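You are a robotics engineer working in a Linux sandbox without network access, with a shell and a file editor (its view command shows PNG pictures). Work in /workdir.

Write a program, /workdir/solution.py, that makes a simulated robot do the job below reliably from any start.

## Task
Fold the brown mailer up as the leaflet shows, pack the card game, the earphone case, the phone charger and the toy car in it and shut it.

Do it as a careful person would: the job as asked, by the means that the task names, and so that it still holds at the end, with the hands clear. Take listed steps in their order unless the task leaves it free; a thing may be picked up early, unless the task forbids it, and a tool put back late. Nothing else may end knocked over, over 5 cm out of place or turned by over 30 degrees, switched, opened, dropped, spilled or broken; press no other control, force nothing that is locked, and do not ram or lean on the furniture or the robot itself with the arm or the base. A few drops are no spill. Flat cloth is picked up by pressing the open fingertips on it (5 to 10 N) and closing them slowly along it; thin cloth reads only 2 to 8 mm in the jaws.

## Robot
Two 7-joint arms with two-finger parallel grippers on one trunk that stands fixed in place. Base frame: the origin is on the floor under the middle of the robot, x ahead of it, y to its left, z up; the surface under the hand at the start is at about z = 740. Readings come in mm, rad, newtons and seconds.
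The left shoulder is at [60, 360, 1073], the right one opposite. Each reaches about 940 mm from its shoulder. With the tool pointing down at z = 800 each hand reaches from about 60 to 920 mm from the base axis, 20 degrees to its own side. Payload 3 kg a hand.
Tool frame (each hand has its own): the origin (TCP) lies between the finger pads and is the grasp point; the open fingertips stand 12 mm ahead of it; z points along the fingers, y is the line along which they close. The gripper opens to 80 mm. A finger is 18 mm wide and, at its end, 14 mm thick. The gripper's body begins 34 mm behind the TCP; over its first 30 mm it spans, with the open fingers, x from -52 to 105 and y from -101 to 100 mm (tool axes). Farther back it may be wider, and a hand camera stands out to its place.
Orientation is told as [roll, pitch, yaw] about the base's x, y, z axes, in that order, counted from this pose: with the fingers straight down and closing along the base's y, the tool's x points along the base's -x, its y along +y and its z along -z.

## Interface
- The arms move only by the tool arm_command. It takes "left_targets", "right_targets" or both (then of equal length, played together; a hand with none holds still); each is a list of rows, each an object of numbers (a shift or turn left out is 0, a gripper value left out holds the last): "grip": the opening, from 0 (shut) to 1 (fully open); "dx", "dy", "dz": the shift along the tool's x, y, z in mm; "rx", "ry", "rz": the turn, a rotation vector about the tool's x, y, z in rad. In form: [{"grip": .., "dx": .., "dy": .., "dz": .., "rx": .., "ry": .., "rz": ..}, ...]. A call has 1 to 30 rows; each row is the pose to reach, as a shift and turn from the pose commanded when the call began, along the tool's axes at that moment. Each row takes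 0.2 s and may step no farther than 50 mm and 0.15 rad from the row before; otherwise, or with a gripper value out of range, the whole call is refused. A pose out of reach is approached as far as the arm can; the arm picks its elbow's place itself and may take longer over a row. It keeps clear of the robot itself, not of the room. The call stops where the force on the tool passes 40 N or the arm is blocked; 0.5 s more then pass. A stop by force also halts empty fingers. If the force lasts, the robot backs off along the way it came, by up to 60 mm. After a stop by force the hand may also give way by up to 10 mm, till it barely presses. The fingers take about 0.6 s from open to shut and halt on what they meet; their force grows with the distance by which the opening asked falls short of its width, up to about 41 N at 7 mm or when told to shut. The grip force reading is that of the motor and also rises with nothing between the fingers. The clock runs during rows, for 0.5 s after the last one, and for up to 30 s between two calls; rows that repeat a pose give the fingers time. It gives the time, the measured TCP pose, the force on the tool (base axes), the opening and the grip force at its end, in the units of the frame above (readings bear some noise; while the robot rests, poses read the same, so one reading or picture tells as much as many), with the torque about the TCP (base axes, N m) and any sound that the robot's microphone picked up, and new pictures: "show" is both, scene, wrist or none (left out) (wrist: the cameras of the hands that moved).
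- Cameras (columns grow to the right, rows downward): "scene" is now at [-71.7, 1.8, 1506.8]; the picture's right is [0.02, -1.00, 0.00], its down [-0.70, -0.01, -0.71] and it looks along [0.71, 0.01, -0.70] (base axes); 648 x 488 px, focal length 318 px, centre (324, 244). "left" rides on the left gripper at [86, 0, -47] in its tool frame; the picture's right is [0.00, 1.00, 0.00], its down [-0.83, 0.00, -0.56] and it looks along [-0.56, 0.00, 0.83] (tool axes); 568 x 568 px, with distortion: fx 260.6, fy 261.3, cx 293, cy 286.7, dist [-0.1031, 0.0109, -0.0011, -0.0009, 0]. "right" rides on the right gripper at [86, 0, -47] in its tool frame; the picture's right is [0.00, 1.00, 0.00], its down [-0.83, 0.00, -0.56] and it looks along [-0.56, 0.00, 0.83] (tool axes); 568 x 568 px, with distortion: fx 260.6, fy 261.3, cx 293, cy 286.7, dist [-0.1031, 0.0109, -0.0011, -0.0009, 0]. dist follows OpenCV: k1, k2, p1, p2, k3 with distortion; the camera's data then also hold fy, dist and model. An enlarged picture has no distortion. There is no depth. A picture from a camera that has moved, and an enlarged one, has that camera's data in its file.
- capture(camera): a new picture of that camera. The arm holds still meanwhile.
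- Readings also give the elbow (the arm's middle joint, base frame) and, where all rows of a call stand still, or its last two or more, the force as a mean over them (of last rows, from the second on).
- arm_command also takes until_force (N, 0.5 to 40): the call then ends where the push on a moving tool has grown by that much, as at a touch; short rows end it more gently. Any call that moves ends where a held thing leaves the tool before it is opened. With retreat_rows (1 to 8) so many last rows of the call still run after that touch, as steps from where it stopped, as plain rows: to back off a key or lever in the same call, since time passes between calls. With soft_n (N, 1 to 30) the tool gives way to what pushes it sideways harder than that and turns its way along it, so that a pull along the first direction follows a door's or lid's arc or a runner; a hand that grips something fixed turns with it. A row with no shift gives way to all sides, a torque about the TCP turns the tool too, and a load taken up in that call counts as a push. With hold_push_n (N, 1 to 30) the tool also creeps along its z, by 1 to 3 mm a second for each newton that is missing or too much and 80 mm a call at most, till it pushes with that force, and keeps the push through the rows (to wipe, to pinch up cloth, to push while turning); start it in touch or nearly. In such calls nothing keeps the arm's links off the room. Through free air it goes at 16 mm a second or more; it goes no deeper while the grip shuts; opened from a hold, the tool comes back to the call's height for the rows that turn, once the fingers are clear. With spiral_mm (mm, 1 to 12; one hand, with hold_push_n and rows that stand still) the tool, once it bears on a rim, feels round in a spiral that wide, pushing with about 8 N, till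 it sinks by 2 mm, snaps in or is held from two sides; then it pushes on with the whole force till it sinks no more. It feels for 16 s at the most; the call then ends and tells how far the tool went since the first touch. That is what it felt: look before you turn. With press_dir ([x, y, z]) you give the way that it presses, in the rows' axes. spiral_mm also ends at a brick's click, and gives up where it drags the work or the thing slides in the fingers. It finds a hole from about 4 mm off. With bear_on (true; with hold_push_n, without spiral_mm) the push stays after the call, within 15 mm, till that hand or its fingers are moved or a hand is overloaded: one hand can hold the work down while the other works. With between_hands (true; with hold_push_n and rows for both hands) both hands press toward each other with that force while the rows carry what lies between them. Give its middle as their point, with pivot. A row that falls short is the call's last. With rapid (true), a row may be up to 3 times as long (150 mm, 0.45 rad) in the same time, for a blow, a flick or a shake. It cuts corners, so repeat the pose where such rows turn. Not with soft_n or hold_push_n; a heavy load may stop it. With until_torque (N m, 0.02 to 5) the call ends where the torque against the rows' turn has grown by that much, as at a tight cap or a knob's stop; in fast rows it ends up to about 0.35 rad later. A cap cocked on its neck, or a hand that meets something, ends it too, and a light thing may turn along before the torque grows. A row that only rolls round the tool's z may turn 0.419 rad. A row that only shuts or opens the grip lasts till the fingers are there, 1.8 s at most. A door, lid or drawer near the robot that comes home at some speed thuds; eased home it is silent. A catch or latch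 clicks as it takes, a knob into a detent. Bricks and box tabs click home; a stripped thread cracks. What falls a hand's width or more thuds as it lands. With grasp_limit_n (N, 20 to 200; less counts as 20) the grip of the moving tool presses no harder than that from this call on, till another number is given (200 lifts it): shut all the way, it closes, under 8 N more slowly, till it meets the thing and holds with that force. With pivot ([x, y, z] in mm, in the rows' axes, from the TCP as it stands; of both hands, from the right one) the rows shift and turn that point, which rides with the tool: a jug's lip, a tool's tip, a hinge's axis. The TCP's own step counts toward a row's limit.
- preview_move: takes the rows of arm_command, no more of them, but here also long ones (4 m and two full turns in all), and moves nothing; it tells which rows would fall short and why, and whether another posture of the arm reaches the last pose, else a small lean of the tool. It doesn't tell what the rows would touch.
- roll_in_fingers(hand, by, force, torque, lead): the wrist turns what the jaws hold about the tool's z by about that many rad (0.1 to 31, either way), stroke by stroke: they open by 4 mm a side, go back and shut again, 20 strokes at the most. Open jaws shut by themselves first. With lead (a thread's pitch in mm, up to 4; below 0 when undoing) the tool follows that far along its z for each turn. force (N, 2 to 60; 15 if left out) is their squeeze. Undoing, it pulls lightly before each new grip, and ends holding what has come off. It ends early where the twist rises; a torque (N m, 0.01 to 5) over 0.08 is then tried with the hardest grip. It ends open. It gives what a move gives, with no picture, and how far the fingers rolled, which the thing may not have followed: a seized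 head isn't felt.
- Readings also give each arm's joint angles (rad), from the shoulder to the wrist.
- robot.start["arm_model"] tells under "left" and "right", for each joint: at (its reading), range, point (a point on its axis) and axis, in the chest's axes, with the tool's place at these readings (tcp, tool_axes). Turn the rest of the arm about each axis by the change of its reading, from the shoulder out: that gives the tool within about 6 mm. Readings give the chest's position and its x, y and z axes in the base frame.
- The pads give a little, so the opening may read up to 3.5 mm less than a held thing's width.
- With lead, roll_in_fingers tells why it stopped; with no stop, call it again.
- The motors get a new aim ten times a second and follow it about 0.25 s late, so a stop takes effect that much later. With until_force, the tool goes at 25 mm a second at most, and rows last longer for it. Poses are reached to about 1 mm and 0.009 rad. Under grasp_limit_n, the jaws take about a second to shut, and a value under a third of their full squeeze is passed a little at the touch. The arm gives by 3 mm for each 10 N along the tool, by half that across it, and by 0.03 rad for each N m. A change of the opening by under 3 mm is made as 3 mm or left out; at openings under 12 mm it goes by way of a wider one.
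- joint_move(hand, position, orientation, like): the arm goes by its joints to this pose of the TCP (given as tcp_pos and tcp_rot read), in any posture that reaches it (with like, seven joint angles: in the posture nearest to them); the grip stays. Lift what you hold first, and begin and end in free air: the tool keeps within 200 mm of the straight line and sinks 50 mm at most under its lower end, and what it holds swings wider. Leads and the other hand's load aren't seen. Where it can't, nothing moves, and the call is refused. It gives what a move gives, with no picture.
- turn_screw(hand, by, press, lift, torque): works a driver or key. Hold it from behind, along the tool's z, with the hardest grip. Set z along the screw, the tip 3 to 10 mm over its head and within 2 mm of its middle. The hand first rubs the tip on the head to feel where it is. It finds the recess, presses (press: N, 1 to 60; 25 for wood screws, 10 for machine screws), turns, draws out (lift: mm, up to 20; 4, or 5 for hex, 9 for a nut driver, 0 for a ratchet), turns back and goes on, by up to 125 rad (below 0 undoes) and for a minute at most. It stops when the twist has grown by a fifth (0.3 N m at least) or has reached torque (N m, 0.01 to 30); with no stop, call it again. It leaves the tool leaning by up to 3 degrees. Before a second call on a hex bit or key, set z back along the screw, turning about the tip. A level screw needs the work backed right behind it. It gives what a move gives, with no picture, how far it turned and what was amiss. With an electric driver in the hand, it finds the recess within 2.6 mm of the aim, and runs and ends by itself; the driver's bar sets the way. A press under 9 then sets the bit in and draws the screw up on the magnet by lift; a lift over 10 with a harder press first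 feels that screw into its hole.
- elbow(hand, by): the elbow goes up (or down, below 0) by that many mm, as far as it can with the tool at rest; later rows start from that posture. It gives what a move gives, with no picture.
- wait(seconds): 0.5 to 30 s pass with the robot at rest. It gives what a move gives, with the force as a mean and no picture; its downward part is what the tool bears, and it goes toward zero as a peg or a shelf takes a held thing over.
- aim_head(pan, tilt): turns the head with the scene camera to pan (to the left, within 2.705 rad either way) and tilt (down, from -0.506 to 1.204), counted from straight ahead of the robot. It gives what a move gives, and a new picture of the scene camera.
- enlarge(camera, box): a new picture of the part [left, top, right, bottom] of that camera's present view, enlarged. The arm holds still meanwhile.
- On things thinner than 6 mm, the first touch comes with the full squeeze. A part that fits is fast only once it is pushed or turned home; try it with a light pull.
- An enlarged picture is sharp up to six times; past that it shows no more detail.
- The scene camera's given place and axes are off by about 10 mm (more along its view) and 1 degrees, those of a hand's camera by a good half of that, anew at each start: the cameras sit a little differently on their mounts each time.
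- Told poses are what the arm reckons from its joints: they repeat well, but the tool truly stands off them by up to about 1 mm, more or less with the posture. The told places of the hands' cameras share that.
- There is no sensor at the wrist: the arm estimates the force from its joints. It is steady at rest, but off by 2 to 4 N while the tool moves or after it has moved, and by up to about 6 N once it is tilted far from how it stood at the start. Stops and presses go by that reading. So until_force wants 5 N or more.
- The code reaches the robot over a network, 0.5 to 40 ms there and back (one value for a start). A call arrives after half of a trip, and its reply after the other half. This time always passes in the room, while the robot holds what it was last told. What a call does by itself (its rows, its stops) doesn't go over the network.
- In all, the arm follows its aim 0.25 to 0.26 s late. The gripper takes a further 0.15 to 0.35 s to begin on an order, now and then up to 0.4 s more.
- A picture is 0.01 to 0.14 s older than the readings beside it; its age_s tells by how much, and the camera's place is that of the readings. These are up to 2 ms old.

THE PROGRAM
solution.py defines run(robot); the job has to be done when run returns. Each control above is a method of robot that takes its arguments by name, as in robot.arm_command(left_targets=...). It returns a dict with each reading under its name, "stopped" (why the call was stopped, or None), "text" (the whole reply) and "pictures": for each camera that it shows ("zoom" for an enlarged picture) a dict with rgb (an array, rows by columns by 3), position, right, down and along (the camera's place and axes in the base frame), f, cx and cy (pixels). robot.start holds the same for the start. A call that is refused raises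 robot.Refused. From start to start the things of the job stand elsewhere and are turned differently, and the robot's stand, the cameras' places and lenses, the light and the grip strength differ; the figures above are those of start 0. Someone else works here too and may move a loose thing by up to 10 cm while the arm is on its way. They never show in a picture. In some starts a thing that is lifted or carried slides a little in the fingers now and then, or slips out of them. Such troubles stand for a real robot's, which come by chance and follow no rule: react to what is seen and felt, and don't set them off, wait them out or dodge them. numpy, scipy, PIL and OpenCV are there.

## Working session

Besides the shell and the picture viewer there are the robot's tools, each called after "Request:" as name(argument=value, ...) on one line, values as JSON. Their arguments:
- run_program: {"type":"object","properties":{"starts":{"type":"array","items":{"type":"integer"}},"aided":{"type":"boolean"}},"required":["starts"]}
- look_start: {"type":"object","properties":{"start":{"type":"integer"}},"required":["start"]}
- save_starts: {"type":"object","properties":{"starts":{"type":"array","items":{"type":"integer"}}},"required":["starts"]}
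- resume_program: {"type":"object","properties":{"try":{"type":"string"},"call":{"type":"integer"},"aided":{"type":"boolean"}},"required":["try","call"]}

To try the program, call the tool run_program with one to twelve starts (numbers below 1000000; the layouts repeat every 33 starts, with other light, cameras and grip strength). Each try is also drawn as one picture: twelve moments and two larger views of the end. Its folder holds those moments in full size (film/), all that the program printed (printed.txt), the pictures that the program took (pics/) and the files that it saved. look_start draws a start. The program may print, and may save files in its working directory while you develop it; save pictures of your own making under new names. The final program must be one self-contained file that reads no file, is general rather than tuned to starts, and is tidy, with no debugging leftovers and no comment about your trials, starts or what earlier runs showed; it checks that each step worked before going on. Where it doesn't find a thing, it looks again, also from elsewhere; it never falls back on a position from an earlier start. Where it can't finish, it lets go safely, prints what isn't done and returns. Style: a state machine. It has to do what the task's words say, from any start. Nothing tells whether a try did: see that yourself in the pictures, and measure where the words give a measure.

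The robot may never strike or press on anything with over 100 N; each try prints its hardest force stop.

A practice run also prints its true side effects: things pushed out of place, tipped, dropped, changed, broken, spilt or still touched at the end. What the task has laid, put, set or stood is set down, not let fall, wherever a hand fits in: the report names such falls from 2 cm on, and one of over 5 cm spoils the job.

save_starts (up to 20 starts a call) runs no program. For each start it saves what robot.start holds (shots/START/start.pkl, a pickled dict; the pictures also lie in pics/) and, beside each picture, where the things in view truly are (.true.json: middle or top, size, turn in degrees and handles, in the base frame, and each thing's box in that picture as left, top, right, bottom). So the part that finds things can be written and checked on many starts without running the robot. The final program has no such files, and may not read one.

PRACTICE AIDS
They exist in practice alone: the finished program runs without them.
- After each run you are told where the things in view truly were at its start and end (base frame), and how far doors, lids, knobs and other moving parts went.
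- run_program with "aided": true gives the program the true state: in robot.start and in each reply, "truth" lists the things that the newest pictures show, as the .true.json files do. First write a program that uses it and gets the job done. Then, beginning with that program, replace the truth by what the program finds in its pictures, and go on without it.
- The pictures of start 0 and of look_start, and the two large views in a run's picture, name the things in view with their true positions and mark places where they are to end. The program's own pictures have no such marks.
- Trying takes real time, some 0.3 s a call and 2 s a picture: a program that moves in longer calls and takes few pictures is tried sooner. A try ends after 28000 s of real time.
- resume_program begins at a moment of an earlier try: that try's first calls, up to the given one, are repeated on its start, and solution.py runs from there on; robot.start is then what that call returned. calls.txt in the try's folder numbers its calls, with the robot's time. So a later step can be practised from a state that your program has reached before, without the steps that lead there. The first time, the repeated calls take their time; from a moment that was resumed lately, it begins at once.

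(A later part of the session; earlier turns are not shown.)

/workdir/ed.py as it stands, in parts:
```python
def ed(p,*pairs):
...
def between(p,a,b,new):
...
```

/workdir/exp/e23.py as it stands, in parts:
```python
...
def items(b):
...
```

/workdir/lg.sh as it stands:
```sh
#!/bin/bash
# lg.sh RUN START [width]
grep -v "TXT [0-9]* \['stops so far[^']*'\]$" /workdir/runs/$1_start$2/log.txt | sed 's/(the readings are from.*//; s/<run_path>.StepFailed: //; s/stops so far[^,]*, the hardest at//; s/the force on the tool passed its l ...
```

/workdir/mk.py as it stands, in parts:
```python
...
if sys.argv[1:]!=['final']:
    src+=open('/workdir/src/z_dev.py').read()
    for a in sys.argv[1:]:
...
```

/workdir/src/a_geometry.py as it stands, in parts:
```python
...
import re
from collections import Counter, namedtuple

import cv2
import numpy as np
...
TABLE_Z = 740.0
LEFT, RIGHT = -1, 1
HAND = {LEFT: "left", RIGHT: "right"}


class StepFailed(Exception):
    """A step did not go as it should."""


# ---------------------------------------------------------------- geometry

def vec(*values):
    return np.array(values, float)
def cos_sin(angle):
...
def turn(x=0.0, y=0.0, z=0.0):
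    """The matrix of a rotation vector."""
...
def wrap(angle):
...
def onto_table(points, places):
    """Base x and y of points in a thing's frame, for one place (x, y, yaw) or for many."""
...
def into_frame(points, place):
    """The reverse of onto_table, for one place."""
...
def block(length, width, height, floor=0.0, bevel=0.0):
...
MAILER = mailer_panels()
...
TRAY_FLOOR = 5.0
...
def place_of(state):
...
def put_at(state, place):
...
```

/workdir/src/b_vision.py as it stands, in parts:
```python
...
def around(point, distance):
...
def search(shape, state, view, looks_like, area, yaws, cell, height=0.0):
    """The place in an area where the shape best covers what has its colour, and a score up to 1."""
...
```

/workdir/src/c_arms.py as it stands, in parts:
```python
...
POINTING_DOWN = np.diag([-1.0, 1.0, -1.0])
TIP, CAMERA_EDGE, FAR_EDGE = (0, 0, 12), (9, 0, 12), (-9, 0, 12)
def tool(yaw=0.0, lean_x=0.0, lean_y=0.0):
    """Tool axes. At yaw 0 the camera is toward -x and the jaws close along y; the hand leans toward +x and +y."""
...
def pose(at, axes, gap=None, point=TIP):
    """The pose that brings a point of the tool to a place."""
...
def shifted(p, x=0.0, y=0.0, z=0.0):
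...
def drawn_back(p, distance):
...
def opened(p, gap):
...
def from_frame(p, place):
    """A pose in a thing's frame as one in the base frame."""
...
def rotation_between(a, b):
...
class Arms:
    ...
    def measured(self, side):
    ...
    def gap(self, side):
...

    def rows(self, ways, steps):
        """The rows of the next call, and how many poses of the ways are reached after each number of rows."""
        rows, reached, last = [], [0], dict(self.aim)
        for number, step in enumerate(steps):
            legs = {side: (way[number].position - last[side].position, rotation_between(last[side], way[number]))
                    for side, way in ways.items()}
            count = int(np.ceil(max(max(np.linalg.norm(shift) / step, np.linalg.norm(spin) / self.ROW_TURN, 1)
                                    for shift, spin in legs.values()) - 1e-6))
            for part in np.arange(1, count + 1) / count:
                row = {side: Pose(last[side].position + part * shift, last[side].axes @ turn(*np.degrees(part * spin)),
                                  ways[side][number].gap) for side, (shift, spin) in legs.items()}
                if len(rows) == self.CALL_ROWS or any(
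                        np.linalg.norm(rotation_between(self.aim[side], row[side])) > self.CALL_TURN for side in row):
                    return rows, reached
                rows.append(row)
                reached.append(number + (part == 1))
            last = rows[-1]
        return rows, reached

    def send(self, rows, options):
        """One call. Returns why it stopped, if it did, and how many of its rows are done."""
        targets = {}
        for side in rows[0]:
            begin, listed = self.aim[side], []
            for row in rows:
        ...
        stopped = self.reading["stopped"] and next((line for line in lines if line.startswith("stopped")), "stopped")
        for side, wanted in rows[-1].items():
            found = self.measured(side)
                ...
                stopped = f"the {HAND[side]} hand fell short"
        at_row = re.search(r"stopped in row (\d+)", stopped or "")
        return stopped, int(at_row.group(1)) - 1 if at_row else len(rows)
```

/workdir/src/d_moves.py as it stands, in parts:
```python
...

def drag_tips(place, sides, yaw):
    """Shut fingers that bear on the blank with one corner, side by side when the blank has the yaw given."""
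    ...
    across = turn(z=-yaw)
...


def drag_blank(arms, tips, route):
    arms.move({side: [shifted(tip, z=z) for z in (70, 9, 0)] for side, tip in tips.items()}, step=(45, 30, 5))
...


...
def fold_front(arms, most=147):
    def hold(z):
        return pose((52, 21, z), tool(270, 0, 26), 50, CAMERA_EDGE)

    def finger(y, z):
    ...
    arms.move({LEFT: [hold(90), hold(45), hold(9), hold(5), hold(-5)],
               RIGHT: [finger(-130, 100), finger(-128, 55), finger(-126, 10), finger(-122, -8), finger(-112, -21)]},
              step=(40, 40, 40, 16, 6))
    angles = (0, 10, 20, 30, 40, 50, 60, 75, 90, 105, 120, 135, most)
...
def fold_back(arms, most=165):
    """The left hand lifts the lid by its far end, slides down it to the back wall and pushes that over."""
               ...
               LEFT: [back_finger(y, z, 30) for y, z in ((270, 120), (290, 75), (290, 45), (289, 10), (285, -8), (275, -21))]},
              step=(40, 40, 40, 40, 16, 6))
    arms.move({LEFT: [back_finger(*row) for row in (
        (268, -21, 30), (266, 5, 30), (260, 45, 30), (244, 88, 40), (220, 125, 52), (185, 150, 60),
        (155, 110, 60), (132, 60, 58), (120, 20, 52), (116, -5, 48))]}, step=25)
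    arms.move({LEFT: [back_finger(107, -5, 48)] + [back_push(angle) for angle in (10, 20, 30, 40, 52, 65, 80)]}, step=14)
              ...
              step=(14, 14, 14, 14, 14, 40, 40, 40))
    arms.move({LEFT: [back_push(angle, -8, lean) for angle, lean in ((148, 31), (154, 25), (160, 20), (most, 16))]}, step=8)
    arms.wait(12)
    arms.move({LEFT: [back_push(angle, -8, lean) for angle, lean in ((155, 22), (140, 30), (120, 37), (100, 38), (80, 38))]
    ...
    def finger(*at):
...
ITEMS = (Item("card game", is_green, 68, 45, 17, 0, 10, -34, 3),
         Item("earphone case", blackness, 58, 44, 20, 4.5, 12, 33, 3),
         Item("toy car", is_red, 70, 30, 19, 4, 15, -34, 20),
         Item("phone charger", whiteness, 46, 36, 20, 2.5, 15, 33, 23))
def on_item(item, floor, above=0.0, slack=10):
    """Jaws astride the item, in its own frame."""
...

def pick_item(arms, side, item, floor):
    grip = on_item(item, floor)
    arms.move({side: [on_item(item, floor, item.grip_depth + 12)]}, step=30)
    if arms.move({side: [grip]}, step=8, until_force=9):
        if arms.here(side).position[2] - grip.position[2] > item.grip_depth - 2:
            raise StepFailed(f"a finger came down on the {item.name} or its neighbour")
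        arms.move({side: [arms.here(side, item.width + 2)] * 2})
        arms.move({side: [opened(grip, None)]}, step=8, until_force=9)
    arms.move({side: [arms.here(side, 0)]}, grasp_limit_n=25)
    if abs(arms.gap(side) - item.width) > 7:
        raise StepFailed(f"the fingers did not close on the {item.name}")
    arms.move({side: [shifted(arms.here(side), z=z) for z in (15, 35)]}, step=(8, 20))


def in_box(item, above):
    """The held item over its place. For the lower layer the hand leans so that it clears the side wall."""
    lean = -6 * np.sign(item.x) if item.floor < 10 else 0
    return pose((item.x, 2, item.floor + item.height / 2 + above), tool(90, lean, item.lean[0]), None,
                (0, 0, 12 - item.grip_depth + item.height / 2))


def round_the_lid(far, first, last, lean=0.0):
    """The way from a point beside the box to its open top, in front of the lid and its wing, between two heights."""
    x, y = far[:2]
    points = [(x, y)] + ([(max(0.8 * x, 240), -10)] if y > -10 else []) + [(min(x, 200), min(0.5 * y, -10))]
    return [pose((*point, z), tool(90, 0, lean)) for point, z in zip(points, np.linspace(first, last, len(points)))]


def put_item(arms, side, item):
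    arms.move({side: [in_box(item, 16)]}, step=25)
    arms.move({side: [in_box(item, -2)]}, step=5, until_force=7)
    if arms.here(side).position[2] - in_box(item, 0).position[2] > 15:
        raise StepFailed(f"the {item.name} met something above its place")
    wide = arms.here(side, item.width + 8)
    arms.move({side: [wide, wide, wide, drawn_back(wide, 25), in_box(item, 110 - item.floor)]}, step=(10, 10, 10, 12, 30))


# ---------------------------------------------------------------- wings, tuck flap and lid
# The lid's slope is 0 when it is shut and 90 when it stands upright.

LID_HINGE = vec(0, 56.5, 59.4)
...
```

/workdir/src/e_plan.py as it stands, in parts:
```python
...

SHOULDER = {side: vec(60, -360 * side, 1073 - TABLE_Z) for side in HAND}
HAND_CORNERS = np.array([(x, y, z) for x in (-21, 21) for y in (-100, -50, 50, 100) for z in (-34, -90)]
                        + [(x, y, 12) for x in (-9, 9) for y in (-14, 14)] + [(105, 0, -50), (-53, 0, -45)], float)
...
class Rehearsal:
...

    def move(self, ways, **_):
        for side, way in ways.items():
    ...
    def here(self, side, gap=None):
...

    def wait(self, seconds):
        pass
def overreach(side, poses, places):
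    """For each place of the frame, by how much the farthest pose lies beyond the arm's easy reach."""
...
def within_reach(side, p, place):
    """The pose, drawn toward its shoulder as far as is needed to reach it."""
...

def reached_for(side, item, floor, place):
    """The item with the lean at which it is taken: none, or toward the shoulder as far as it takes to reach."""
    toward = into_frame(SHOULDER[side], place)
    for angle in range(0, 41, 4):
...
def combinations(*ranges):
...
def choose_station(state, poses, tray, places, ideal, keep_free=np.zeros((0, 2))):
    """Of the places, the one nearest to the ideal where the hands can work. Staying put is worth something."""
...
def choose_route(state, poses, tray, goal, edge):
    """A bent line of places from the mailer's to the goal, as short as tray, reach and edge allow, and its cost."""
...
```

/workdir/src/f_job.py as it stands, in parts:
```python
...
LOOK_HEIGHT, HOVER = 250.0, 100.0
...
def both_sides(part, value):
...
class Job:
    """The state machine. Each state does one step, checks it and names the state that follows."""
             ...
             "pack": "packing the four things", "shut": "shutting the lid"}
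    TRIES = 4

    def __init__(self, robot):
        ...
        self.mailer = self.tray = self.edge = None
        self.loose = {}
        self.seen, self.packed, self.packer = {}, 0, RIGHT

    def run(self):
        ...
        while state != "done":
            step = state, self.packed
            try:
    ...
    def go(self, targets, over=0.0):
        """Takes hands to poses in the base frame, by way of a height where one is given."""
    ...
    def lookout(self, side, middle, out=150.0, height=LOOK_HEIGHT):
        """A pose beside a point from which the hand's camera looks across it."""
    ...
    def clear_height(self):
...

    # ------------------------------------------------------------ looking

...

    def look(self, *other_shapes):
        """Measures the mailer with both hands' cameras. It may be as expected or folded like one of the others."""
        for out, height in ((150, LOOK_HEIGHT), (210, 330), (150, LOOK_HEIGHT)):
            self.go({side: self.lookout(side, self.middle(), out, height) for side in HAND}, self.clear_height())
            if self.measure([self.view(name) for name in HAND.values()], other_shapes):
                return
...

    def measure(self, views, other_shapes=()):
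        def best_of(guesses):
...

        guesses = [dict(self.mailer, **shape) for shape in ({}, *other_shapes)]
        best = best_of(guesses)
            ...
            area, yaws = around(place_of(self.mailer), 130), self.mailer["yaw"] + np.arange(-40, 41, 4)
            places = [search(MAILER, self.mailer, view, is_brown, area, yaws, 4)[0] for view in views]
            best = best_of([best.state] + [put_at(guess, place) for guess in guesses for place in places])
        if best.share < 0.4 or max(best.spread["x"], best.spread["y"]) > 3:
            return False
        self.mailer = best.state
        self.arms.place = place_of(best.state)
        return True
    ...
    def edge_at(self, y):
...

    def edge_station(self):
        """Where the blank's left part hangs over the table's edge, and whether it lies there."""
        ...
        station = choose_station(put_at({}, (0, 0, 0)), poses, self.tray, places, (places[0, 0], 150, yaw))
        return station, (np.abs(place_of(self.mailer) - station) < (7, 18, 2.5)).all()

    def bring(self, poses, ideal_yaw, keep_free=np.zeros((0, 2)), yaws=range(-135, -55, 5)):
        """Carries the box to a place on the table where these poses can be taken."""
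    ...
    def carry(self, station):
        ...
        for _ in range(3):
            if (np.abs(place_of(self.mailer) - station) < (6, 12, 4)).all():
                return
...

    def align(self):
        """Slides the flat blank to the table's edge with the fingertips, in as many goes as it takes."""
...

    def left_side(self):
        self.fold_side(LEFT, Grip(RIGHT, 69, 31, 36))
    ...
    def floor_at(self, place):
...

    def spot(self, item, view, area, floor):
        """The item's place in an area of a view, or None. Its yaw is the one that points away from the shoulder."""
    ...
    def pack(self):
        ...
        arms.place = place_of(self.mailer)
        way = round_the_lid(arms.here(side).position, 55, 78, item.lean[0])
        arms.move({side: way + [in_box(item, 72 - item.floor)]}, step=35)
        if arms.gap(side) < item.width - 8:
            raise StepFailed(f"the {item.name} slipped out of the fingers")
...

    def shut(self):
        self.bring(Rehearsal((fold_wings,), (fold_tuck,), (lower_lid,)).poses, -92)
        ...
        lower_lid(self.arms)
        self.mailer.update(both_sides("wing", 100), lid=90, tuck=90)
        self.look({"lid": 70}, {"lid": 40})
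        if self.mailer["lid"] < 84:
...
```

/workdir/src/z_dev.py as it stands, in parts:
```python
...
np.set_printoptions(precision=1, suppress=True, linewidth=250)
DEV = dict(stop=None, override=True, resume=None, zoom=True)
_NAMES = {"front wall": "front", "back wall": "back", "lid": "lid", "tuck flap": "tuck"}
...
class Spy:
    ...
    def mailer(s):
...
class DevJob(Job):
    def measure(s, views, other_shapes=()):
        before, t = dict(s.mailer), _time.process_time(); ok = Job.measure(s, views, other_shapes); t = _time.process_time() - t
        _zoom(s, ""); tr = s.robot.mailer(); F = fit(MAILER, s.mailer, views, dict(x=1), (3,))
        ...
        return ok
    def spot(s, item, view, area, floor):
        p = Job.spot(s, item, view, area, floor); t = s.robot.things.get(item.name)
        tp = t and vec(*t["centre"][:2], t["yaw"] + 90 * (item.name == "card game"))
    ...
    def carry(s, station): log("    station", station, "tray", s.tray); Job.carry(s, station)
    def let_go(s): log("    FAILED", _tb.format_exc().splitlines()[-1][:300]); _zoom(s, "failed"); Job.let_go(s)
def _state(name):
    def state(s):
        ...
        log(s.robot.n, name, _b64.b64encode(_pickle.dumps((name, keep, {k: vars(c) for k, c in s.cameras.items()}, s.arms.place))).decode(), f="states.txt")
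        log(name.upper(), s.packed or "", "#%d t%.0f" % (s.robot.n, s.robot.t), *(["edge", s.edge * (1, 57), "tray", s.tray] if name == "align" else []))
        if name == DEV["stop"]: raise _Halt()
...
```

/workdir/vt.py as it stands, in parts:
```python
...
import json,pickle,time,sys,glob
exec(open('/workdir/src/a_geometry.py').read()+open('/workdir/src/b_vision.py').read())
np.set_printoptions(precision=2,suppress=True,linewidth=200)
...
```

```bash
cd /workdir && cp -r src src_038 && python - <<'E'
from ed import *
# ---- arms
between('c_arms.py','    def move(self, ways','    def rows(self','''    def is_twisted(self, side):
        _, shoulder, upper_arm, _, forearm, *_ = self.reading[f"{HAND[side]}_joint angles"]
        return shoulder < -0.3 or not -0.35 < upper_arm < 1.3 or abs(forearm) > 1

    def untwist(self, side, target):
        """Goes to a pose in the base frame by the joints, so that the elbow is up and the wrist is not flipped."""
        x, y = target.position[:2] - SHOULDER[side][:2]
        bearing = float(side * np.arctan2(y, x))
        self.reading = self.robot.joint_move(
            hand=HAND[side], position=target.position.tolist(), like=[bearing - 0.3, 0.3, 0.3, 2.1, 0, 1, bearing - 1.6],
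            orientation=Rotation.from_matrix(target.axes @ POINTING_DOWN).as_euler("xyz").tolist())
        self.aim[side] = self.measured(side)

    def move(self, ways, step=40.0, may_stop=False, **options):
        """Plays a list of poses for each hand named, in rows of at most `step` mm (one number, or one for each pose).

        Where a stop is allowed for, by may_stop or until_force, it returns how many poses were not reached.
        After another stop by force it takes up both hands' ways again, more slowly.
        """
        length = max(map(len, ways.values()))
        ways = {side: [from_frame(p, self.place) for p in way + way[-1:] * (length - len(way))]
                for side, way in ways.items()}
        steps, before, jolts = np.resize(step, length), dict(self.aim), 0
        while len(steps):
            rows, reached = self.rows(ways, steps)
            stopped, done = self.send(rows, options)
            ways = {side: way[reached[done]:] for side, way in ways.items()}
            steps = steps[reached[done]:]
            if stopped and (may_stop or "until_force" in options):
                return max(len(steps), 1)
            if stopped == "fell short":
                raise FellShort("a hand did not reach its pose")
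            if stopped and "left the tool" not in stopped:
                jolts += 1
                if jolts > 2:
                    raise StepFailed(f"a hand keeps being {stopped}")
                ways = {side: ways.get(side, [before[side]] * len(steps)) for side in HAND}
                steps = np.minimum(steps / 2, 8)
        return 0

''')
between('c_arms.py','        for side, wanted in rows[-1].items():','        at_row =','''        overloaded = "passed its limit" in (stopped or "")
        for side in HAND:
            wanted, found = rows[-1].get(side, self.aim[side]), self.measured(side)
            miss = max(np.linalg.norm(found.position - wanted.position), 150 * np.linalg.norm(rotation_between(found, wanted)))
            unloaded = np.linalg.norm(self.reading[f"{HAND[side]}_wrist_force"]) < 5
            astray = miss > (3 if unloaded else 22)
            self.aim[side] = found if astray or overloaded or (stopped and side in rows[-1]) else wanted
            stopped = stopped or ("fell short" if astray and miss > 15 else None)
''')
ed('a_geometry.py','''class StepFailed(Exception):
    """A step did not go as it should."""
''','''class StepFailed(Exception):
    """A step did not go as it should."""


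class FellShort(StepFailed):
    """An arm could not take a pose."""
''','''HAND = {LEFT: "left", RIGHT: "right"}
''','''HAND = {LEFT: "left", RIGHT: "right"}
SHOULDER = {side: np.array([60, -360 * side, 1073 - TABLE_Z]) for side in HAND}
''')
ed('e_plan.py','''SHOULDER = {side: vec(60, -360 * side, 1073 - TABLE_Z) for side in HAND}
''','')
# ---- moves
between('d_moves.py','def drag_tips','def drag_blank','''def drag_tip(side, yaw, lean, aside=100):
    """Shut fingers that bear on the blank with one corner. Both hands are abreast when the blank has the yaw given."""
    across = turn(z=-yaw)
    axes = across @ tool(180 - 90 * side, lean)
    return pose(vec(15, 30, 0.3) + across @ vec(0, -aside * side, 0), axes, 0, (0, 14 * np.sign(-axes[2, 1]), 12))


''')
ed('d_moves.py','return pose((52, 21, z), tool(270, 0, 26), 50, CAMERA_EDGE)','return pose((52, 6, z), tool(270, 0, 26), 50, CAMERA_EDGE)',
'''finger(-112, -21)]},
              step=(40, 40, 40, 16, 6))''','''finger(-112, -21)]},
              step=(40, 40, 20, 10, 6))''',
'step=(40, 40, 40, 40, 16, 6))','step=(40, 40, 40, 20, 10, 6))',
'(116, -5, 48))]}, step=25)','(116, -5, 48))]}, step=[25] * 8 + [15, 10])',
'''(most, 16))]}, step=8)
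    arms.wait(12)''','''(most, 16))]}, step=1)
    arms.wait(10)''')
between('d_moves.py','def pick_item','def in_box','''def pick_item(arms, side, item, floor):
    """Lifts the item and returns it as it is held: flat, or on its side."""
    grip = on_item(item, floor)
    arms.move({side: [on_item(item, floor, item.grip_depth + 12)]}, step=25)
    if arms.move({side: [grip]}, step=8, until_force=9):
        if arms.here(side).position[2] - grip.position[2] > item.grip_depth - 2:
            raise StepFailed(f"a finger came down on the {item.name} or its neighbour")
        arms.move({side: [arms.here(side, item.width + 2)] * 2})
        arms.move({side: [opened(grip, None)]}, step=8, until_force=9)
    arms.move({side: [arms.here(side, 0)]}, grasp_limit_n=25)
    if arms.gap(side) < item.width - 8:
        item = item._replace(width=item.height, height=item.width, grip_depth=item.grip_depth + item.width - item.height)
    carry_item(arms, side, item, [shifted(arms.here(side), z=z) for z in (15, 35)], (8, 20))
    return item


def carry_item(arms, side, item, way, step):
    stopped = arms.gap(side) > item.width - 8 and arms.move({side: way}, step, may_stop=True)
    if arms.gap(side) <= item.width - 8:
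        raise StepFailed(f"the {item.name} is not between the fingers")
    if stopped:
        arms.move({side: way[-stopped:]}, 8)


def slide_item(arms, side, item, place, x):
    """Draws an item that lies too near the box to be gripped out to x, with a fingertip on its top."""
    def tip(x, above):
        return pose((x, place[1], item.height + above), tool(90, 15 * np.sign(x)), 0, (0, -14 * np.sign(x), 12))

    arms.move({side: [tip(place[0], above) for above in (110, 30)]}, step=25)
    arms.move({side: [tip(place[0], -3)]}, step=5, until_force=6)
    pressed = shifted(arms.here(side), z=-2)
    arms.move({side: [pressed] + [shifted(pressed, x - place[0], 0, z) for z in (0, 15, 100)]}, step=(5, 8, 8, 30))


def resting_height(packed, x, half_width):
    """Packed holds the span in x and the top of all that lies in the box."""
    return max([3.0] + [top for left, right, top in packed if left < x + half_width and x - half_width < right])


def with_free_place(item, packed):
    """The item with the place where it comes to lie low, as near to its usual one as may be."""
    options = [item._replace(x=x, floor=resting_height(packed, x, item.width / 2 + 2)) for x in range(-40, 41)]
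    return min(options, key=lambda option: option.floor + abs(option.x - item.x) / 5)


''')
ed('d_moves.py','''    arms.move({side: [in_box(item, 16)]}, step=25)
''','''    way = round_the_lid(arms.here(side).position, 55, 78, item.lean[0])
    carry_item(arms, side, item, way + [in_box(item, 72 - item.floor), in_box(item, 20)], [35] * (len(way) + 1) + [15])
''','''    if arms.here(side).position[2] - in_box(item, 0).position[2] > 15:
        raise StepFailed(f"the {item.name} met something above its place")
''','''    if arms.here(side).position[2] - in_box(item, 0).position[2] > 18:
        raise StepFailed(f"the {item.name} met something above its place")
''')
ed('e_plan.py','''def reached_for(side, item, floor, place):
    """The item with the lean at which it is taken: none, or toward the shoulder as far as it takes to reach."""
''','''def reached_for(side, item, floor, place, box):
    """The item with the lean at which it is taken: away from a box nearby, or toward the shoulder as far as it takes."""
    x, y = into_frame(place, box)
    if abs(x) < 210 and abs(y) < 130:
        return item._replace(lean=13 * np.sign(x) * cos_sin(box[2] - place[2]))
''')
# ---- job
ed('f_job.py','''        self.loose = {}
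        self.seen, self.packed, self.packer = {}, 0, RIGHT
''','''        self.loose, self.other_shapes = {}, []
        self.seen, self.packed, self.packer, self.disturbed = {}, [], None, False
''','step = state, self.packed','step = state, len(self.packed)','TRIES = 4','TRIES = 5')
between('f_job.py','    def let_go','    # ------------------------------------------------------------ looking','''    def go_to_lookouts(self, out, height):
        """An arm that has got twisted on its way there is set right, higher up."""
        targets = {side: self.lookout(side, self.middle(), out, height) for side in HAND}
        with suppress(FellShort):
            self.go(targets, self.clear_height())
        for side in filter(self.arms.is_twisted, HAND):
            self.arms.move({side: [shifted(self.arms.here(side), z=80)]}, may_stop=True)
            with suppress(self.robot.Refused):
                self.arms.untwist(side, self.lookout(side, self.middle(), out + 40, 330))
        self.go(targets)

    def let_go(self):
        """Sets down an item that is still held, opens the jaws a little and draws both hands back."""
        arms = self.arms
        for side in HAND:
            try:
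                if side == self.packer and arms.holds(side) and arms.gap(side) > 12:
                    arms.move({side: [shifted(arms.here(side), z=12 - arms.here(side).position[2])]}, step=5, until_force=7)
                wide = arms.here(side, min(arms.gap(side) + 12, 80))
                arms.move({side: [wide] * 3 + [drawn_back(wide, 60)] * bool(wide.position[2] < LOOK_HEIGHT - 30)}, step=15)
            except (StepFailed, self.robot.Refused) as error:
                print(f"The {HAND[side]} hand could not draw back: {error}")

''')
ed('c_arms.py','''    def wait(self, seconds):''','''    def holds(self, side):
        return self.reading[f"{HAND[side]}_grasp_force"] > 12

    def wait(self, seconds):''')
ed('a_geometry.py','from collections import Counter, namedtuple\n','from collections import Counter, namedtuple\nfrom contextlib import suppress\n')
ed('f_job.py','''    def look(self, *other_shapes):
        """Measures the mailer with both hands' cameras. It may be as expected or folded like one of the others."""
''','''    def expect(self, shape, *other_shapes):
        """Notes how the mailer should be folded when it is next seen, and how else it may be."""
        self.mailer.update(shape)
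        self.other_shapes = other_shapes

    def look(self):
        """Measures the mailer with both hands' cameras."""
''','''            self.go({side: self.lookout(side, self.middle(), out, height) for side in HAND}, self.clear_height())
            if self.measure([self.view(name) for name in HAND.values()], other_shapes):''','''            self.go_to_lookouts(out, height)
            if self.measure([self.view(name) for name in HAND.values()]):''',
'def measure(self, views, other_shapes=()):','def measure(self, views):','for shape in ({}, *other_shapes)]','for shape in ({}, *self.other_shapes)]',
'''            places = [search(MAILER, self.mailer, view, is_brown, area, yaws, 4)[0] for view in views]
            best = best_of([best.state] + [put_at(guess, place) for guess in guesses for place in places])''',
'''            best = best_of([best.state] + [put_at(guess, search(MAILER, guess, view, is_brown, area, yaws, 4)[0])
                                           for guess in guesses for view in views])''',
'''        self.mailer = best.state
        self.arms.place''','''        self.mailer, self.other_shapes = best.state, ()
        self.arms.place''')
between('f_job.py','    def align(self):','    def left_side(self):','''    def drag_toward(self, station):
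        """Slides the blank with the fingertips of both hands, which can turn it too, or else of the left one."""
        place = place_of(self.mailer)
        change = np.clip(wrap(station[2] - place[2]), -60, 60)
        goal = vec(station[0] + 0.7 * max(abs(wrap(station[2] - place[2])) - 25, 0), station[1], place[2] + change)
        for lean in (18, -18):
            tips = {LEFT: drag_tip(LEFT, place[2] + change / 2, 18), RIGHT: drag_tip(RIGHT, place[2] + change / 2, lean)}
            if overreach(RIGHT, [tips[RIGHT]], place)[0] <= 0:
                break
        else:
            tips, goal = {LEFT: drag_tip(LEFT, place[2], 18, 0)}, vec(station[0] + 30, station[1] + 30, place[2])
            self.go({RIGHT: self.lookout(RIGHT, goal, 310)})
        poses = {side: [tip] for side, tip in tips.items()}
        if (goal[:2] != station[:2]).any():
            goal = choose_station(self.mailer, poses, self.tray, goal + combinations((-20, 0), range(0, 200, 10), [0]), goal)
        drag_blank(self.arms, tips, choose_route(self.mailer, poses, self.tray, goal, self.edge_at(200))[0])
        self.mailer = put_at(self.mailer, self.arms.place)
        self.look()

    def align(self):
        """Brings the blank to the table's edge, in as many goes as it takes."""
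        for _ in range(7):
            station, there = self.edge_station()
            if there:
                return "front"
            if self.mailer.get("front", 0) > 40:
                self.carry(station)
            else:
                self.drag_toward(station)
        raise StepFailed("the blank does not follow the fingers")

    # ------------------------------------------------------------ folding

    def front(self):
        if self.mailer.get("front", 0) < 72:
            self.align()
            self.loose.update(both_sides("front ear", 15), front=12)
            self.expect(dict(both_sides("front ear", -15), front=82),
                        *(dict(both_sides("front ear", 0), front=angle) for angle in (55, 28, 0)))
            fold_front(self.arms)
            self.look()
        if self.mailer["front"] < 68:
            raise StepFailed("the front wall does not stay up")
        return "back"

    def back(self):
        if self.mailer.get("back", 0) < 82:
            self.align()
            self.loose.update(both_sides("back ear", 15), **both_sides("wing", 5), back=10, lid=12, tuck=8)
            self.expect(dict(both_sides("back ear", -24), back=90, lid=-12),
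                        *(dict(both_sides("back ear", -angle / 8), back=angle, lid=-angle / 6) for angle in (72, 50, 25, 0)))
            fold_back(self.arms)
            self.look()
        if self.mailer["back"] < 72:
            raise StepFailed("the back wall does not stay up")
        return "left_side"

''')
ed('f_job.py','''        return station, (np.abs(place_of(self.mailer) - station) < (7, 18, 2.5)).all()''','''        return station, self.lies_at(station)''',
'''            if (np.abs(place_of(self.mailer) - station) < (6, 12, 4)).all():''','''            if self.lies_at(station):''',
'''    def edge_station(self):''','''    def lies_at(self, station):
        x, y, yaw = place_of(self.mailer) - station
        return abs(x) < 7 and abs(y) < 16 and abs(wrap(yaw)) < 3

    def edge_station(self):''')
between('f_job.py','    def spot(self','    def shut(self):','''    def spot(self, item, view, area, floor, light=1.0):
        """The item's place in an area of a view, or None. Its yaw is the one that points away from the shoulder."""
        def looks_like(colours):
            return item.looks_like(colours / light)

        shape, top = block(item.length, item.width, item.height, floor, item.bevel), floor + item.height
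        place, score = search(shape, {}, view, looks_like, area, range(0, 180, 10), 2.5, top)
        place, _ = search(shape, {}, view, looks_like, around(place, 6), place[2] + np.arange(-12, 13, 2), 0.8, top)
        if into_frame(SHOULDER[self.packer], place)[0] > 0:
            place[2] = wrap(place[2] + 180)
        return place if score > 0.42 else None

    def look_for(self, item):
        """Looks over the tray, and if the item is not there, over the table round it and beside the box."""
        side = self.packer
        beside = onto_table([(170 * np.sign(into_frame(self.tray, place_of(self.mailer))[0]), -10)], place_of(self.mailer))[0]
        for middle, reach in ((self.tray[:2], 110), (self.tray[:2], 220), (beside, 150)):
            frame = vec(*middle, 0)
            self.go({side: from_frame(within_reach(side, pose((-30, 0, 235), tool(), 80), frame), frame)}, LOOK_HEIGHT)
            view = self.view(HAND[side])
            self.seen = {other.name: self.spot(other, view, around(middle, reach), TRAY_FLOOR)
                         for other in ITEMS[len(self.packed):]}
            if self.seen[item.name] is not None:
                return
        raise StepFailed(f"the {item.name} is not to be seen")

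    def take(self, item):
        """Hovers over the item until a picture shows it right under the fingers, and picks it up."""
        side, box = self.packer, place_of(self.mailer)
        for _ in range(6):
            if self.seen.get(item.name) is None:
                self.look_for(item)
            place = self.seen.pop(item.name)
            x, y = into_frame(place, box)
            if abs(x) < 118 + item.width / 2 and abs(y) < 90:
                self.arms.place = box
                slide_item(self.arms, side, item, (x, y), 155 * np.sign(x))
                continue
            floor = self.floor_at(place)
            item = reached_for(side, item, floor, place, box)
            self.go({side: from_frame(on_item(item, floor, HOVER), place)})
            found = self.spot(item, self.view(HAND[side]), around(place, 70), floor)
            if found is not None and np.linalg.norm(found[:2] - place[:2]) < 15 and abs(wrap(2 * (found[2] - place[2]))) < 40:
                self.arms.place, self.disturbed = vec(*found[:2], place[2] + wrap(2 * (found[2] - place[2])) / 2), True
                return pick_item(self.arms, side, item, floor)
            self.seen[item.name] = found
        raise StepFailed(f"the {item.name} does not stay in sight")

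    def check_box(self, item):
        """Looks into the box, with the hand above it, and notes the item as packed if it lies there."""
        views = [self.view(HAND[self.packer]), self.view(HAND[-self.packer])]
        self.measure(views)
        box = place_of(self.mailer)
        found = self.spot(item, views[0], around(box, 75), item.floor, light=0.6)
        if found is None or (np.abs(into_frame(found, box)) > (78, 45)).any():
            return False
        x, half = into_frame(found, box)[0], np.abs(cos_sin(found[2] - box[2])) @ (item.length, item.width) / 2
        self.packed.append((x - half, x + half, resting_height(self.packed, x, half - 3) + item.height))
        self.disturbed = False
        return True

    def pack(self):
        """Puts the next item in the box, unless it has already fallen in."""
        arms, item = self.arms, with_free_place(ITEMS[len(self.packed)], self.packed)
        if not self.packed and not self.disturbed:
            self.packer = LEFT if self.tray[1] > -45 else RIGHT
            behind_lid = combinations(np.linspace(-170, 170, 7), np.linspace(-100, 400, 9))
            self.bring({self.packer: [in_box(each, 20) for each in ITEMS]}, -92, behind_lid, range(-115, -30, 5))
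        side = self.packer
        self.go({-side: self.lookout(LEFT, self.middle(), 240) if side == RIGHT else self.lookout(RIGHT, self.tray, 380)},
                self.clear_height())
        if self.disturbed:
            self.go({side: from_frame(opened(in_box(item, 110 - item.floor), 60), place_of(self.mailer))}, LOOK_HEIGHT)
        if not (self.disturbed and self.check_box(item)):
            item = self.take(item)
            arms.place = place_of(self.mailer)
            put_item(arms, side, item)
            if not self.check_box(item):
                raise StepFailed(f"the {item.name} is not to be seen in the box")
        if len(self.packed) == len(ITEMS):
            arms.move({side: [arms.here(side)]}, grasp_limit_n=200)
            self.look()
            return "shut"
        following = self.seen.get(ITEMS[len(self.packed)].name)
        way = round_the_lid(into_frame(self.tray if following is None else following, arms.place), 125, 125)
        arms.move({side: way[:0:-1]}, step=48)
        return "pack"

''')
ed('f_job.py','''        self.mailer.update(both_sides("wing", 100), lid=90, tuck=90)
        self.look({"lid": 70}, {"lid": 40})''','''        self.expect(dict(both_sides("wing", 100), lid=90, tuck=90), {"lid": 70}, {"lid": 40})
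        self.look()''')
ed('z_dev.py','def measure(s, views, other_shapes=()):','def measure(s, views):','before, t = dict(s.mailer), _time.process_time(); ok = Job.measure(s, views, other_shapes)','before, other_shapes, t = dict(s.mailer), s.other_shapes, _time.process_time(); ok = Job.measure(s, views)',
'override=True','override=False','def spot(s, item, view, area, floor):\n        p = Job.spot(s, item, view, area, floor)','def spot(s, item, view, area, floor, light=1.0):\n        p = Job.spot(s, item, view, area, floor, light)','s.packed or ""','len(s.packed) or ""')
E
python mk.py; grep -n "def joint_move\|def wait\|def read\|grasp_force\|joint angles\|passed its" sur.py | cut -c1-260; ./lg.sh 038 7 220 | sed -n '1,4p;/^SHUT/,$p' | head -20
```

```text
1559 lines Sun Jan  3 11:07:30 2027
125:    def read(s,stopped):
162:    def wait(s,seconds): s.tick(s.cmd,int(seconds*100)); return s.read(None)
SURVEY  #0 t0
    FAILED the pictures do not agree on where the blank is
    failed #9 t6 g80/80 x=697 y=344 yaw=-26
SURVEY  #11 t10
SHUT 4 #190 t329
    station [591.2 100.  -90. ] tray [794.  28.  76.]
    look #200 t346 ok 0.76 cpu0.1 Lfrea=90 Lto=83 Linwa=97 Lwa=90 front=90 Lbaea=90 back=89 Rfrea=90 lid=-8 Rwa=90 Rto=86 Rinwa=93 Rbaea=90 x=590 y=100 yaw=-90 | ERR 1.1 0.1 0.1 Rto=-4 Rinwa=5
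      TXT 203 ['stopped in row 12 (right hand): the held thing left the tool; the commanded pose is now the measured one']
    fold_wings #213 t376 g6/7 Lfrea=90 Lto=83 Linwa=97 Lwa=90 front=90 Lbaea=90 back=89 Rfrea=90 Lwi=172 Rwa=90 Rto=86 Rinwa=93 Rwi=172 Rbaea=90 x=591 y=98 yaw=-90
    fold_tuck #218 t389 g51/38 Lfrea=90 Lto=83 Linwa=97 Lwa=90 front=90 Lbaea=90 back=90 Rfrea=90 Lwi=103 tuck=109 Rwa=90 Rto=86 Rinwa=93 Rwi=101 Rbaea=90 x=592 y=97 yaw=-89
    look #226 t408 ok 0.84 cpu0.3 Lfrea=90 Lto=83 Linwa=97 Lwa=90 front=90 Lbaea=90 back=90 Rfrea=90 Lwi=103 tuck=109 Rwa=90 Rto=86 Rinwa=93 Rwi=101 Rbaea=90 x=589 y=97 yaw=-90 | ERR 1.1 0.2 0.3 lid=88 tuck=-19 Rto=-4 Ri
    OVERRIDE
    FAILED the lid does not stay shut
    failed #227 t408 g80/80 Lfrea=90 Lto=83 Linwa=97 Lwa=90 front=90 Lbaea=90 back=90 Rfrea=90 Lwi=103 tuck=109 Rwa=90 Rto=86 Rinwa=93 Rwi=101 Rbaea=90 x=589 y=97 yaw=-90
    look #233 t412 ok 0.76 cpu0.1 Lfrea=90 Lto=83 Linwa=97 Lwa=90 front=90 Lbaea=90 back=90 Rfrea=90 Lwi=103 tuck=109 Rwa=90 Rto=86 Rinwa=93 Rwi=101 Rbaea=90 x=589 y=97 yaw=-90 | ERR 1.1 0.1 0.1 lid=10
    OVERRIDE
SHUT 4 #233 t412
    station [589.  97. -90.] tray [794.  28.  76.]
    fold_wings #245 t440 g0/0 Lfrea=90 Lto=83 Linwa=97 Lwa=90 front=90 Lbaea=90 back=90 Rfrea=90 Lwi=103 lid=91 tuck=109 Rwa=90 Rto=86 Rinwa=93 Rwi=101 Rbaea=90 x=589 y=97 yaw=-90
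    fold_tuck #250 t452 g48/38 Lfrea=90 Lto=83 Linwa=97 Lwa=90 front=90 Lbaea=90 back=91 Rfrea=90 Lwi=103 lid=91 tuck=109 Rwa=90 Rto=86 Rinwa=93 Rwi=101 Rbaea=90 x=589 y=97 yaw=-90
```

```bash
cd /workdir && sed -n '95,175p' sur.py | cut -c1-330
```

```text
        F=np.zeros(3); c6=np.zeros(6); m,d=s.m,s.d; root=m.body(h).id
        for i in range(d.ncon):
            c=d.contact[i]; r1,r2=m.body_rootid[m.geom_bodyid[c.geom1]],m.body_rootid[m.geom_bodyid[c.geom2]]
            if (r1==root)==(r2==root): continue
            mujoco.mj_contactForce(m,d,i,c6); v=c.frame.reshape(3,3).T@c6[:3]; F+=v if r2==root else -v
            a,b=m.geom(c.geom1).name,m.geom(c.geom2).name
            if r2==root: a,b=b,a
            if a.split('.')[1][:3] not in ('pad','tip','fin') or '.' in b or b=='table' or getattr(s,'all',0): s.touch[a+'>'+b]=max(s.touch.get(a+'>'+b,0),c6[0])
        return F
    def tick(s,goal,n=1,sense=False):
        m,d=s.m,s.d
        for _ in range(n):
            for i,h in enumerate(('left','right')):
                a=s.aim[h]; a[0]+=(goal[h][0]-a[0])*.1
                if _==0 or True: a[1]=a[1]*Rot.from_rotvec((a[1].inv()*Rot.from_matrix(goal[h][1])).as_rotvec()*.1)
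                d.mocap_pos[i]=a[0]/1e3; d.mocap_quat[i]=np.roll(a[1].as_quat(),1)
                d.ctrl[i]+=np.clip((s.g[h]-(7 if s.g[h]==0 else 0))/2e3-d.ctrl[i],-.0007,.0007) if d.time>0 else .04
            mujoco.mj_step(m,d,10)
            th=d.qpos[s.adr]/D; c=s.rest
            f=lambda t:np.minimum(t-33,np.maximum(.482*t-8.4,0))
            c=np.maximum(c,np.where(c>=0,np.maximum(.482*th-8.4,f(th)),f(th))); c=np.minimum(c,np.where(c<=0,np.minimum(.482*th+8.4,-f(-th)),-f(-th)))
            c=c+np.where(th>120,np.maximum(0,.482*th-8.4+s.P['creep']-c),0)*.01/4
            s.span=np.maximum(s.span,abs(th-c)); s.rest=c
            m.qpos_spring[s.adr]=np.where(s.fixed,90,th-15*(th-c)/s.span)*D
            A=dict(zip(PAN,th))
            for k in 'LR':
                if k not in s.latched and A[k+'o']>84 and A[k+'o']+A[k+'t']+A[k+'i']>265:
                    s.latched.add(k)
                    for j in 'oti': d.eq_active[m.equality(k+j).id]=1
            if s.every and round(d.time*100)%round(s.every*100)==0: s.snap('%.1f'%d.time)
    def read(s,stopped):
        r={'stopped':stopped,'text':'','time':s.d.time,'pictures':{}}
        for h in s.cmd:
            p,R=s.pose(h); r[h+'_tcp_pos']=p.round(1); r[h+'_tcp_rot']=Rot.from_matrix(R@R0).as_euler('xyz').round(3)
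            r[h+'_wrist_force']=s.force(h).round(1); r[h+'_finger_gap']=round(2e3*s.d.qpos[s.m.joint(h+'p').qposadr[0]],1)
        return r
    def arm_command(s,left_targets=None,right_targets=None,until_force=None,show=None,grasp_limit_n=None,**kw):
        rows={h:t for h,t in (('left',left_targets),('right',right_targets)) if t}; n=len(next(iter(rows.values())))
        assert n<=30; base=dict(s.cmd); stopped=None; F0={h:s.force(h) for h in rows}
        if grasp_limit_n:
            for h in rows: s.m.actuator_forcerange[s.m.actuator(h).id]=np.array([-2,2])*min(grasp_limit_n,s.P['grip'])
        for k in range(n):
            prev=dict(s.cmd); new=dict(s.cmd); sub=4
            for h in rows:
                w=rows[h][k]; p,R=base[h]
                new[h]=(p+R@[w.get(a,0) for a in ('dx','dy','dz')],R@Rot.from_rotvec([w.get(a,0) for a in ('rx','ry','rz')]).as_matrix())
                dist=np.linalg.norm(new[h][0]-prev[h][0])
                assert dist<=50.01 and Rot.from_matrix(prev[h][1].T@new[h][1]).magnitude()<=.1501,(h,k)
                if 'grip' in w:
                    if dist<.01: sub=max(sub,int(abs(w['grip']*80-s.g[h])/7)+2)
                    s.g[h]=w['grip']*80
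                if until_force: sub=max(sub,int(dist/25/.05))
            s.track.append((s.d.time,new))
            for j in range(1,sub+1):
                for u in range(5):
                    fr=(j-1+(u+1)/5)/sub
                    if u in (0,2): s.cmd={h:(prev[h][0]+(new[h][0]-prev[h][0])*fr,prev[h][1]@Rot.from_rotvec(Rot.from_matrix(prev[h][1].T@new[h][1]).as_rotvec()*fr).as_matrix()) for h in new}
                    s.tick(s.cmd)
                for h in s.cmd:
                    F=s.force(h); s.peak[h]=max(s.peak[h],np.linalg.norm(F))
                    if np.linalg.norm(F)>40: stopped='force'
                    if until_force and h in rows and (F0[h]-F)@(new[h][0]-prev[h][0])>until_force*max(1e-6,np.linalg.norm(new[h][0]-prev[h][0])): stopped='touch'
                if stopped: break
            if stopped:
                s.cmd={h:(s.pose(h)[0].copy(),s.pose(h)[1].copy()) if h in rows else s.cmd[h] for h in s.cmd}; break
            s.cmd=new
        s.tick(s.cmd,50); return s.read(stopped)
    def wait(s,seconds): s.tick(s.cmd,int(seconds*100)); return s.read(None)
    def image(s,az,el,dist,at=(0,30,50),size=(400,300),fov=.42):
        p,R=s.pose(); w=np.arctan2(R[1,0],R[0,0]); M=Rot.from_euler('z',w).as_matrix()
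        c=(np.array([p[0],p[1],740])+M@np.array(at,float))/1e3; u=M@[np.cos(el*D)*np.cos(az*D),np.cos(el*D)*np.sin(az*D),np.sin(el*D)]
        o=c+u*dist*3/1e3; rt=np.cross([0,0,1],u); rt/=np.linalg.norm(rt); up=np.cross(u,rt); W,H=size
        X,Y=np.meshgrid(np.linspace(-1,1,W)*fov/3,np.linspace(1,-1,H)*fov/3*H/W)
        v=X[...,None]*rt+Y[...,None]*up-u; gid=np.full((H,W),-1); ds=np.full((H,W),1e9); nm=np.zeros((H,W,3))
        for g,(pts,eq) in enumerate(s.hulls()):
            Rg=s.d.geom_xmat[g].reshape(3,3); q=pts@Rg.T+s.d.geom_xpos[g]-o; z=-q@u
            cx=(q@rt/z/(fov/3)+1)/2*W; cy=H/2-q@up/z/(fov/3)*W/2
            sl=(slice(max(0,int(cy.min())-1),max(0,int(cy.max())+2)),slice(max(0,int(cx.min())-1),max(0,int(cx.max())+2))) if g else (slice(None),slice(None))
            vv=v[sl]
            if not vv.size: continue
            N=eq[:,:3]@Rg.T; den=vv@N.T; t=-(N@(o-s.d.geom_xpos[g])+eq[:,3])/np.where(abs(den)<1e-12,1e-12,den)
```

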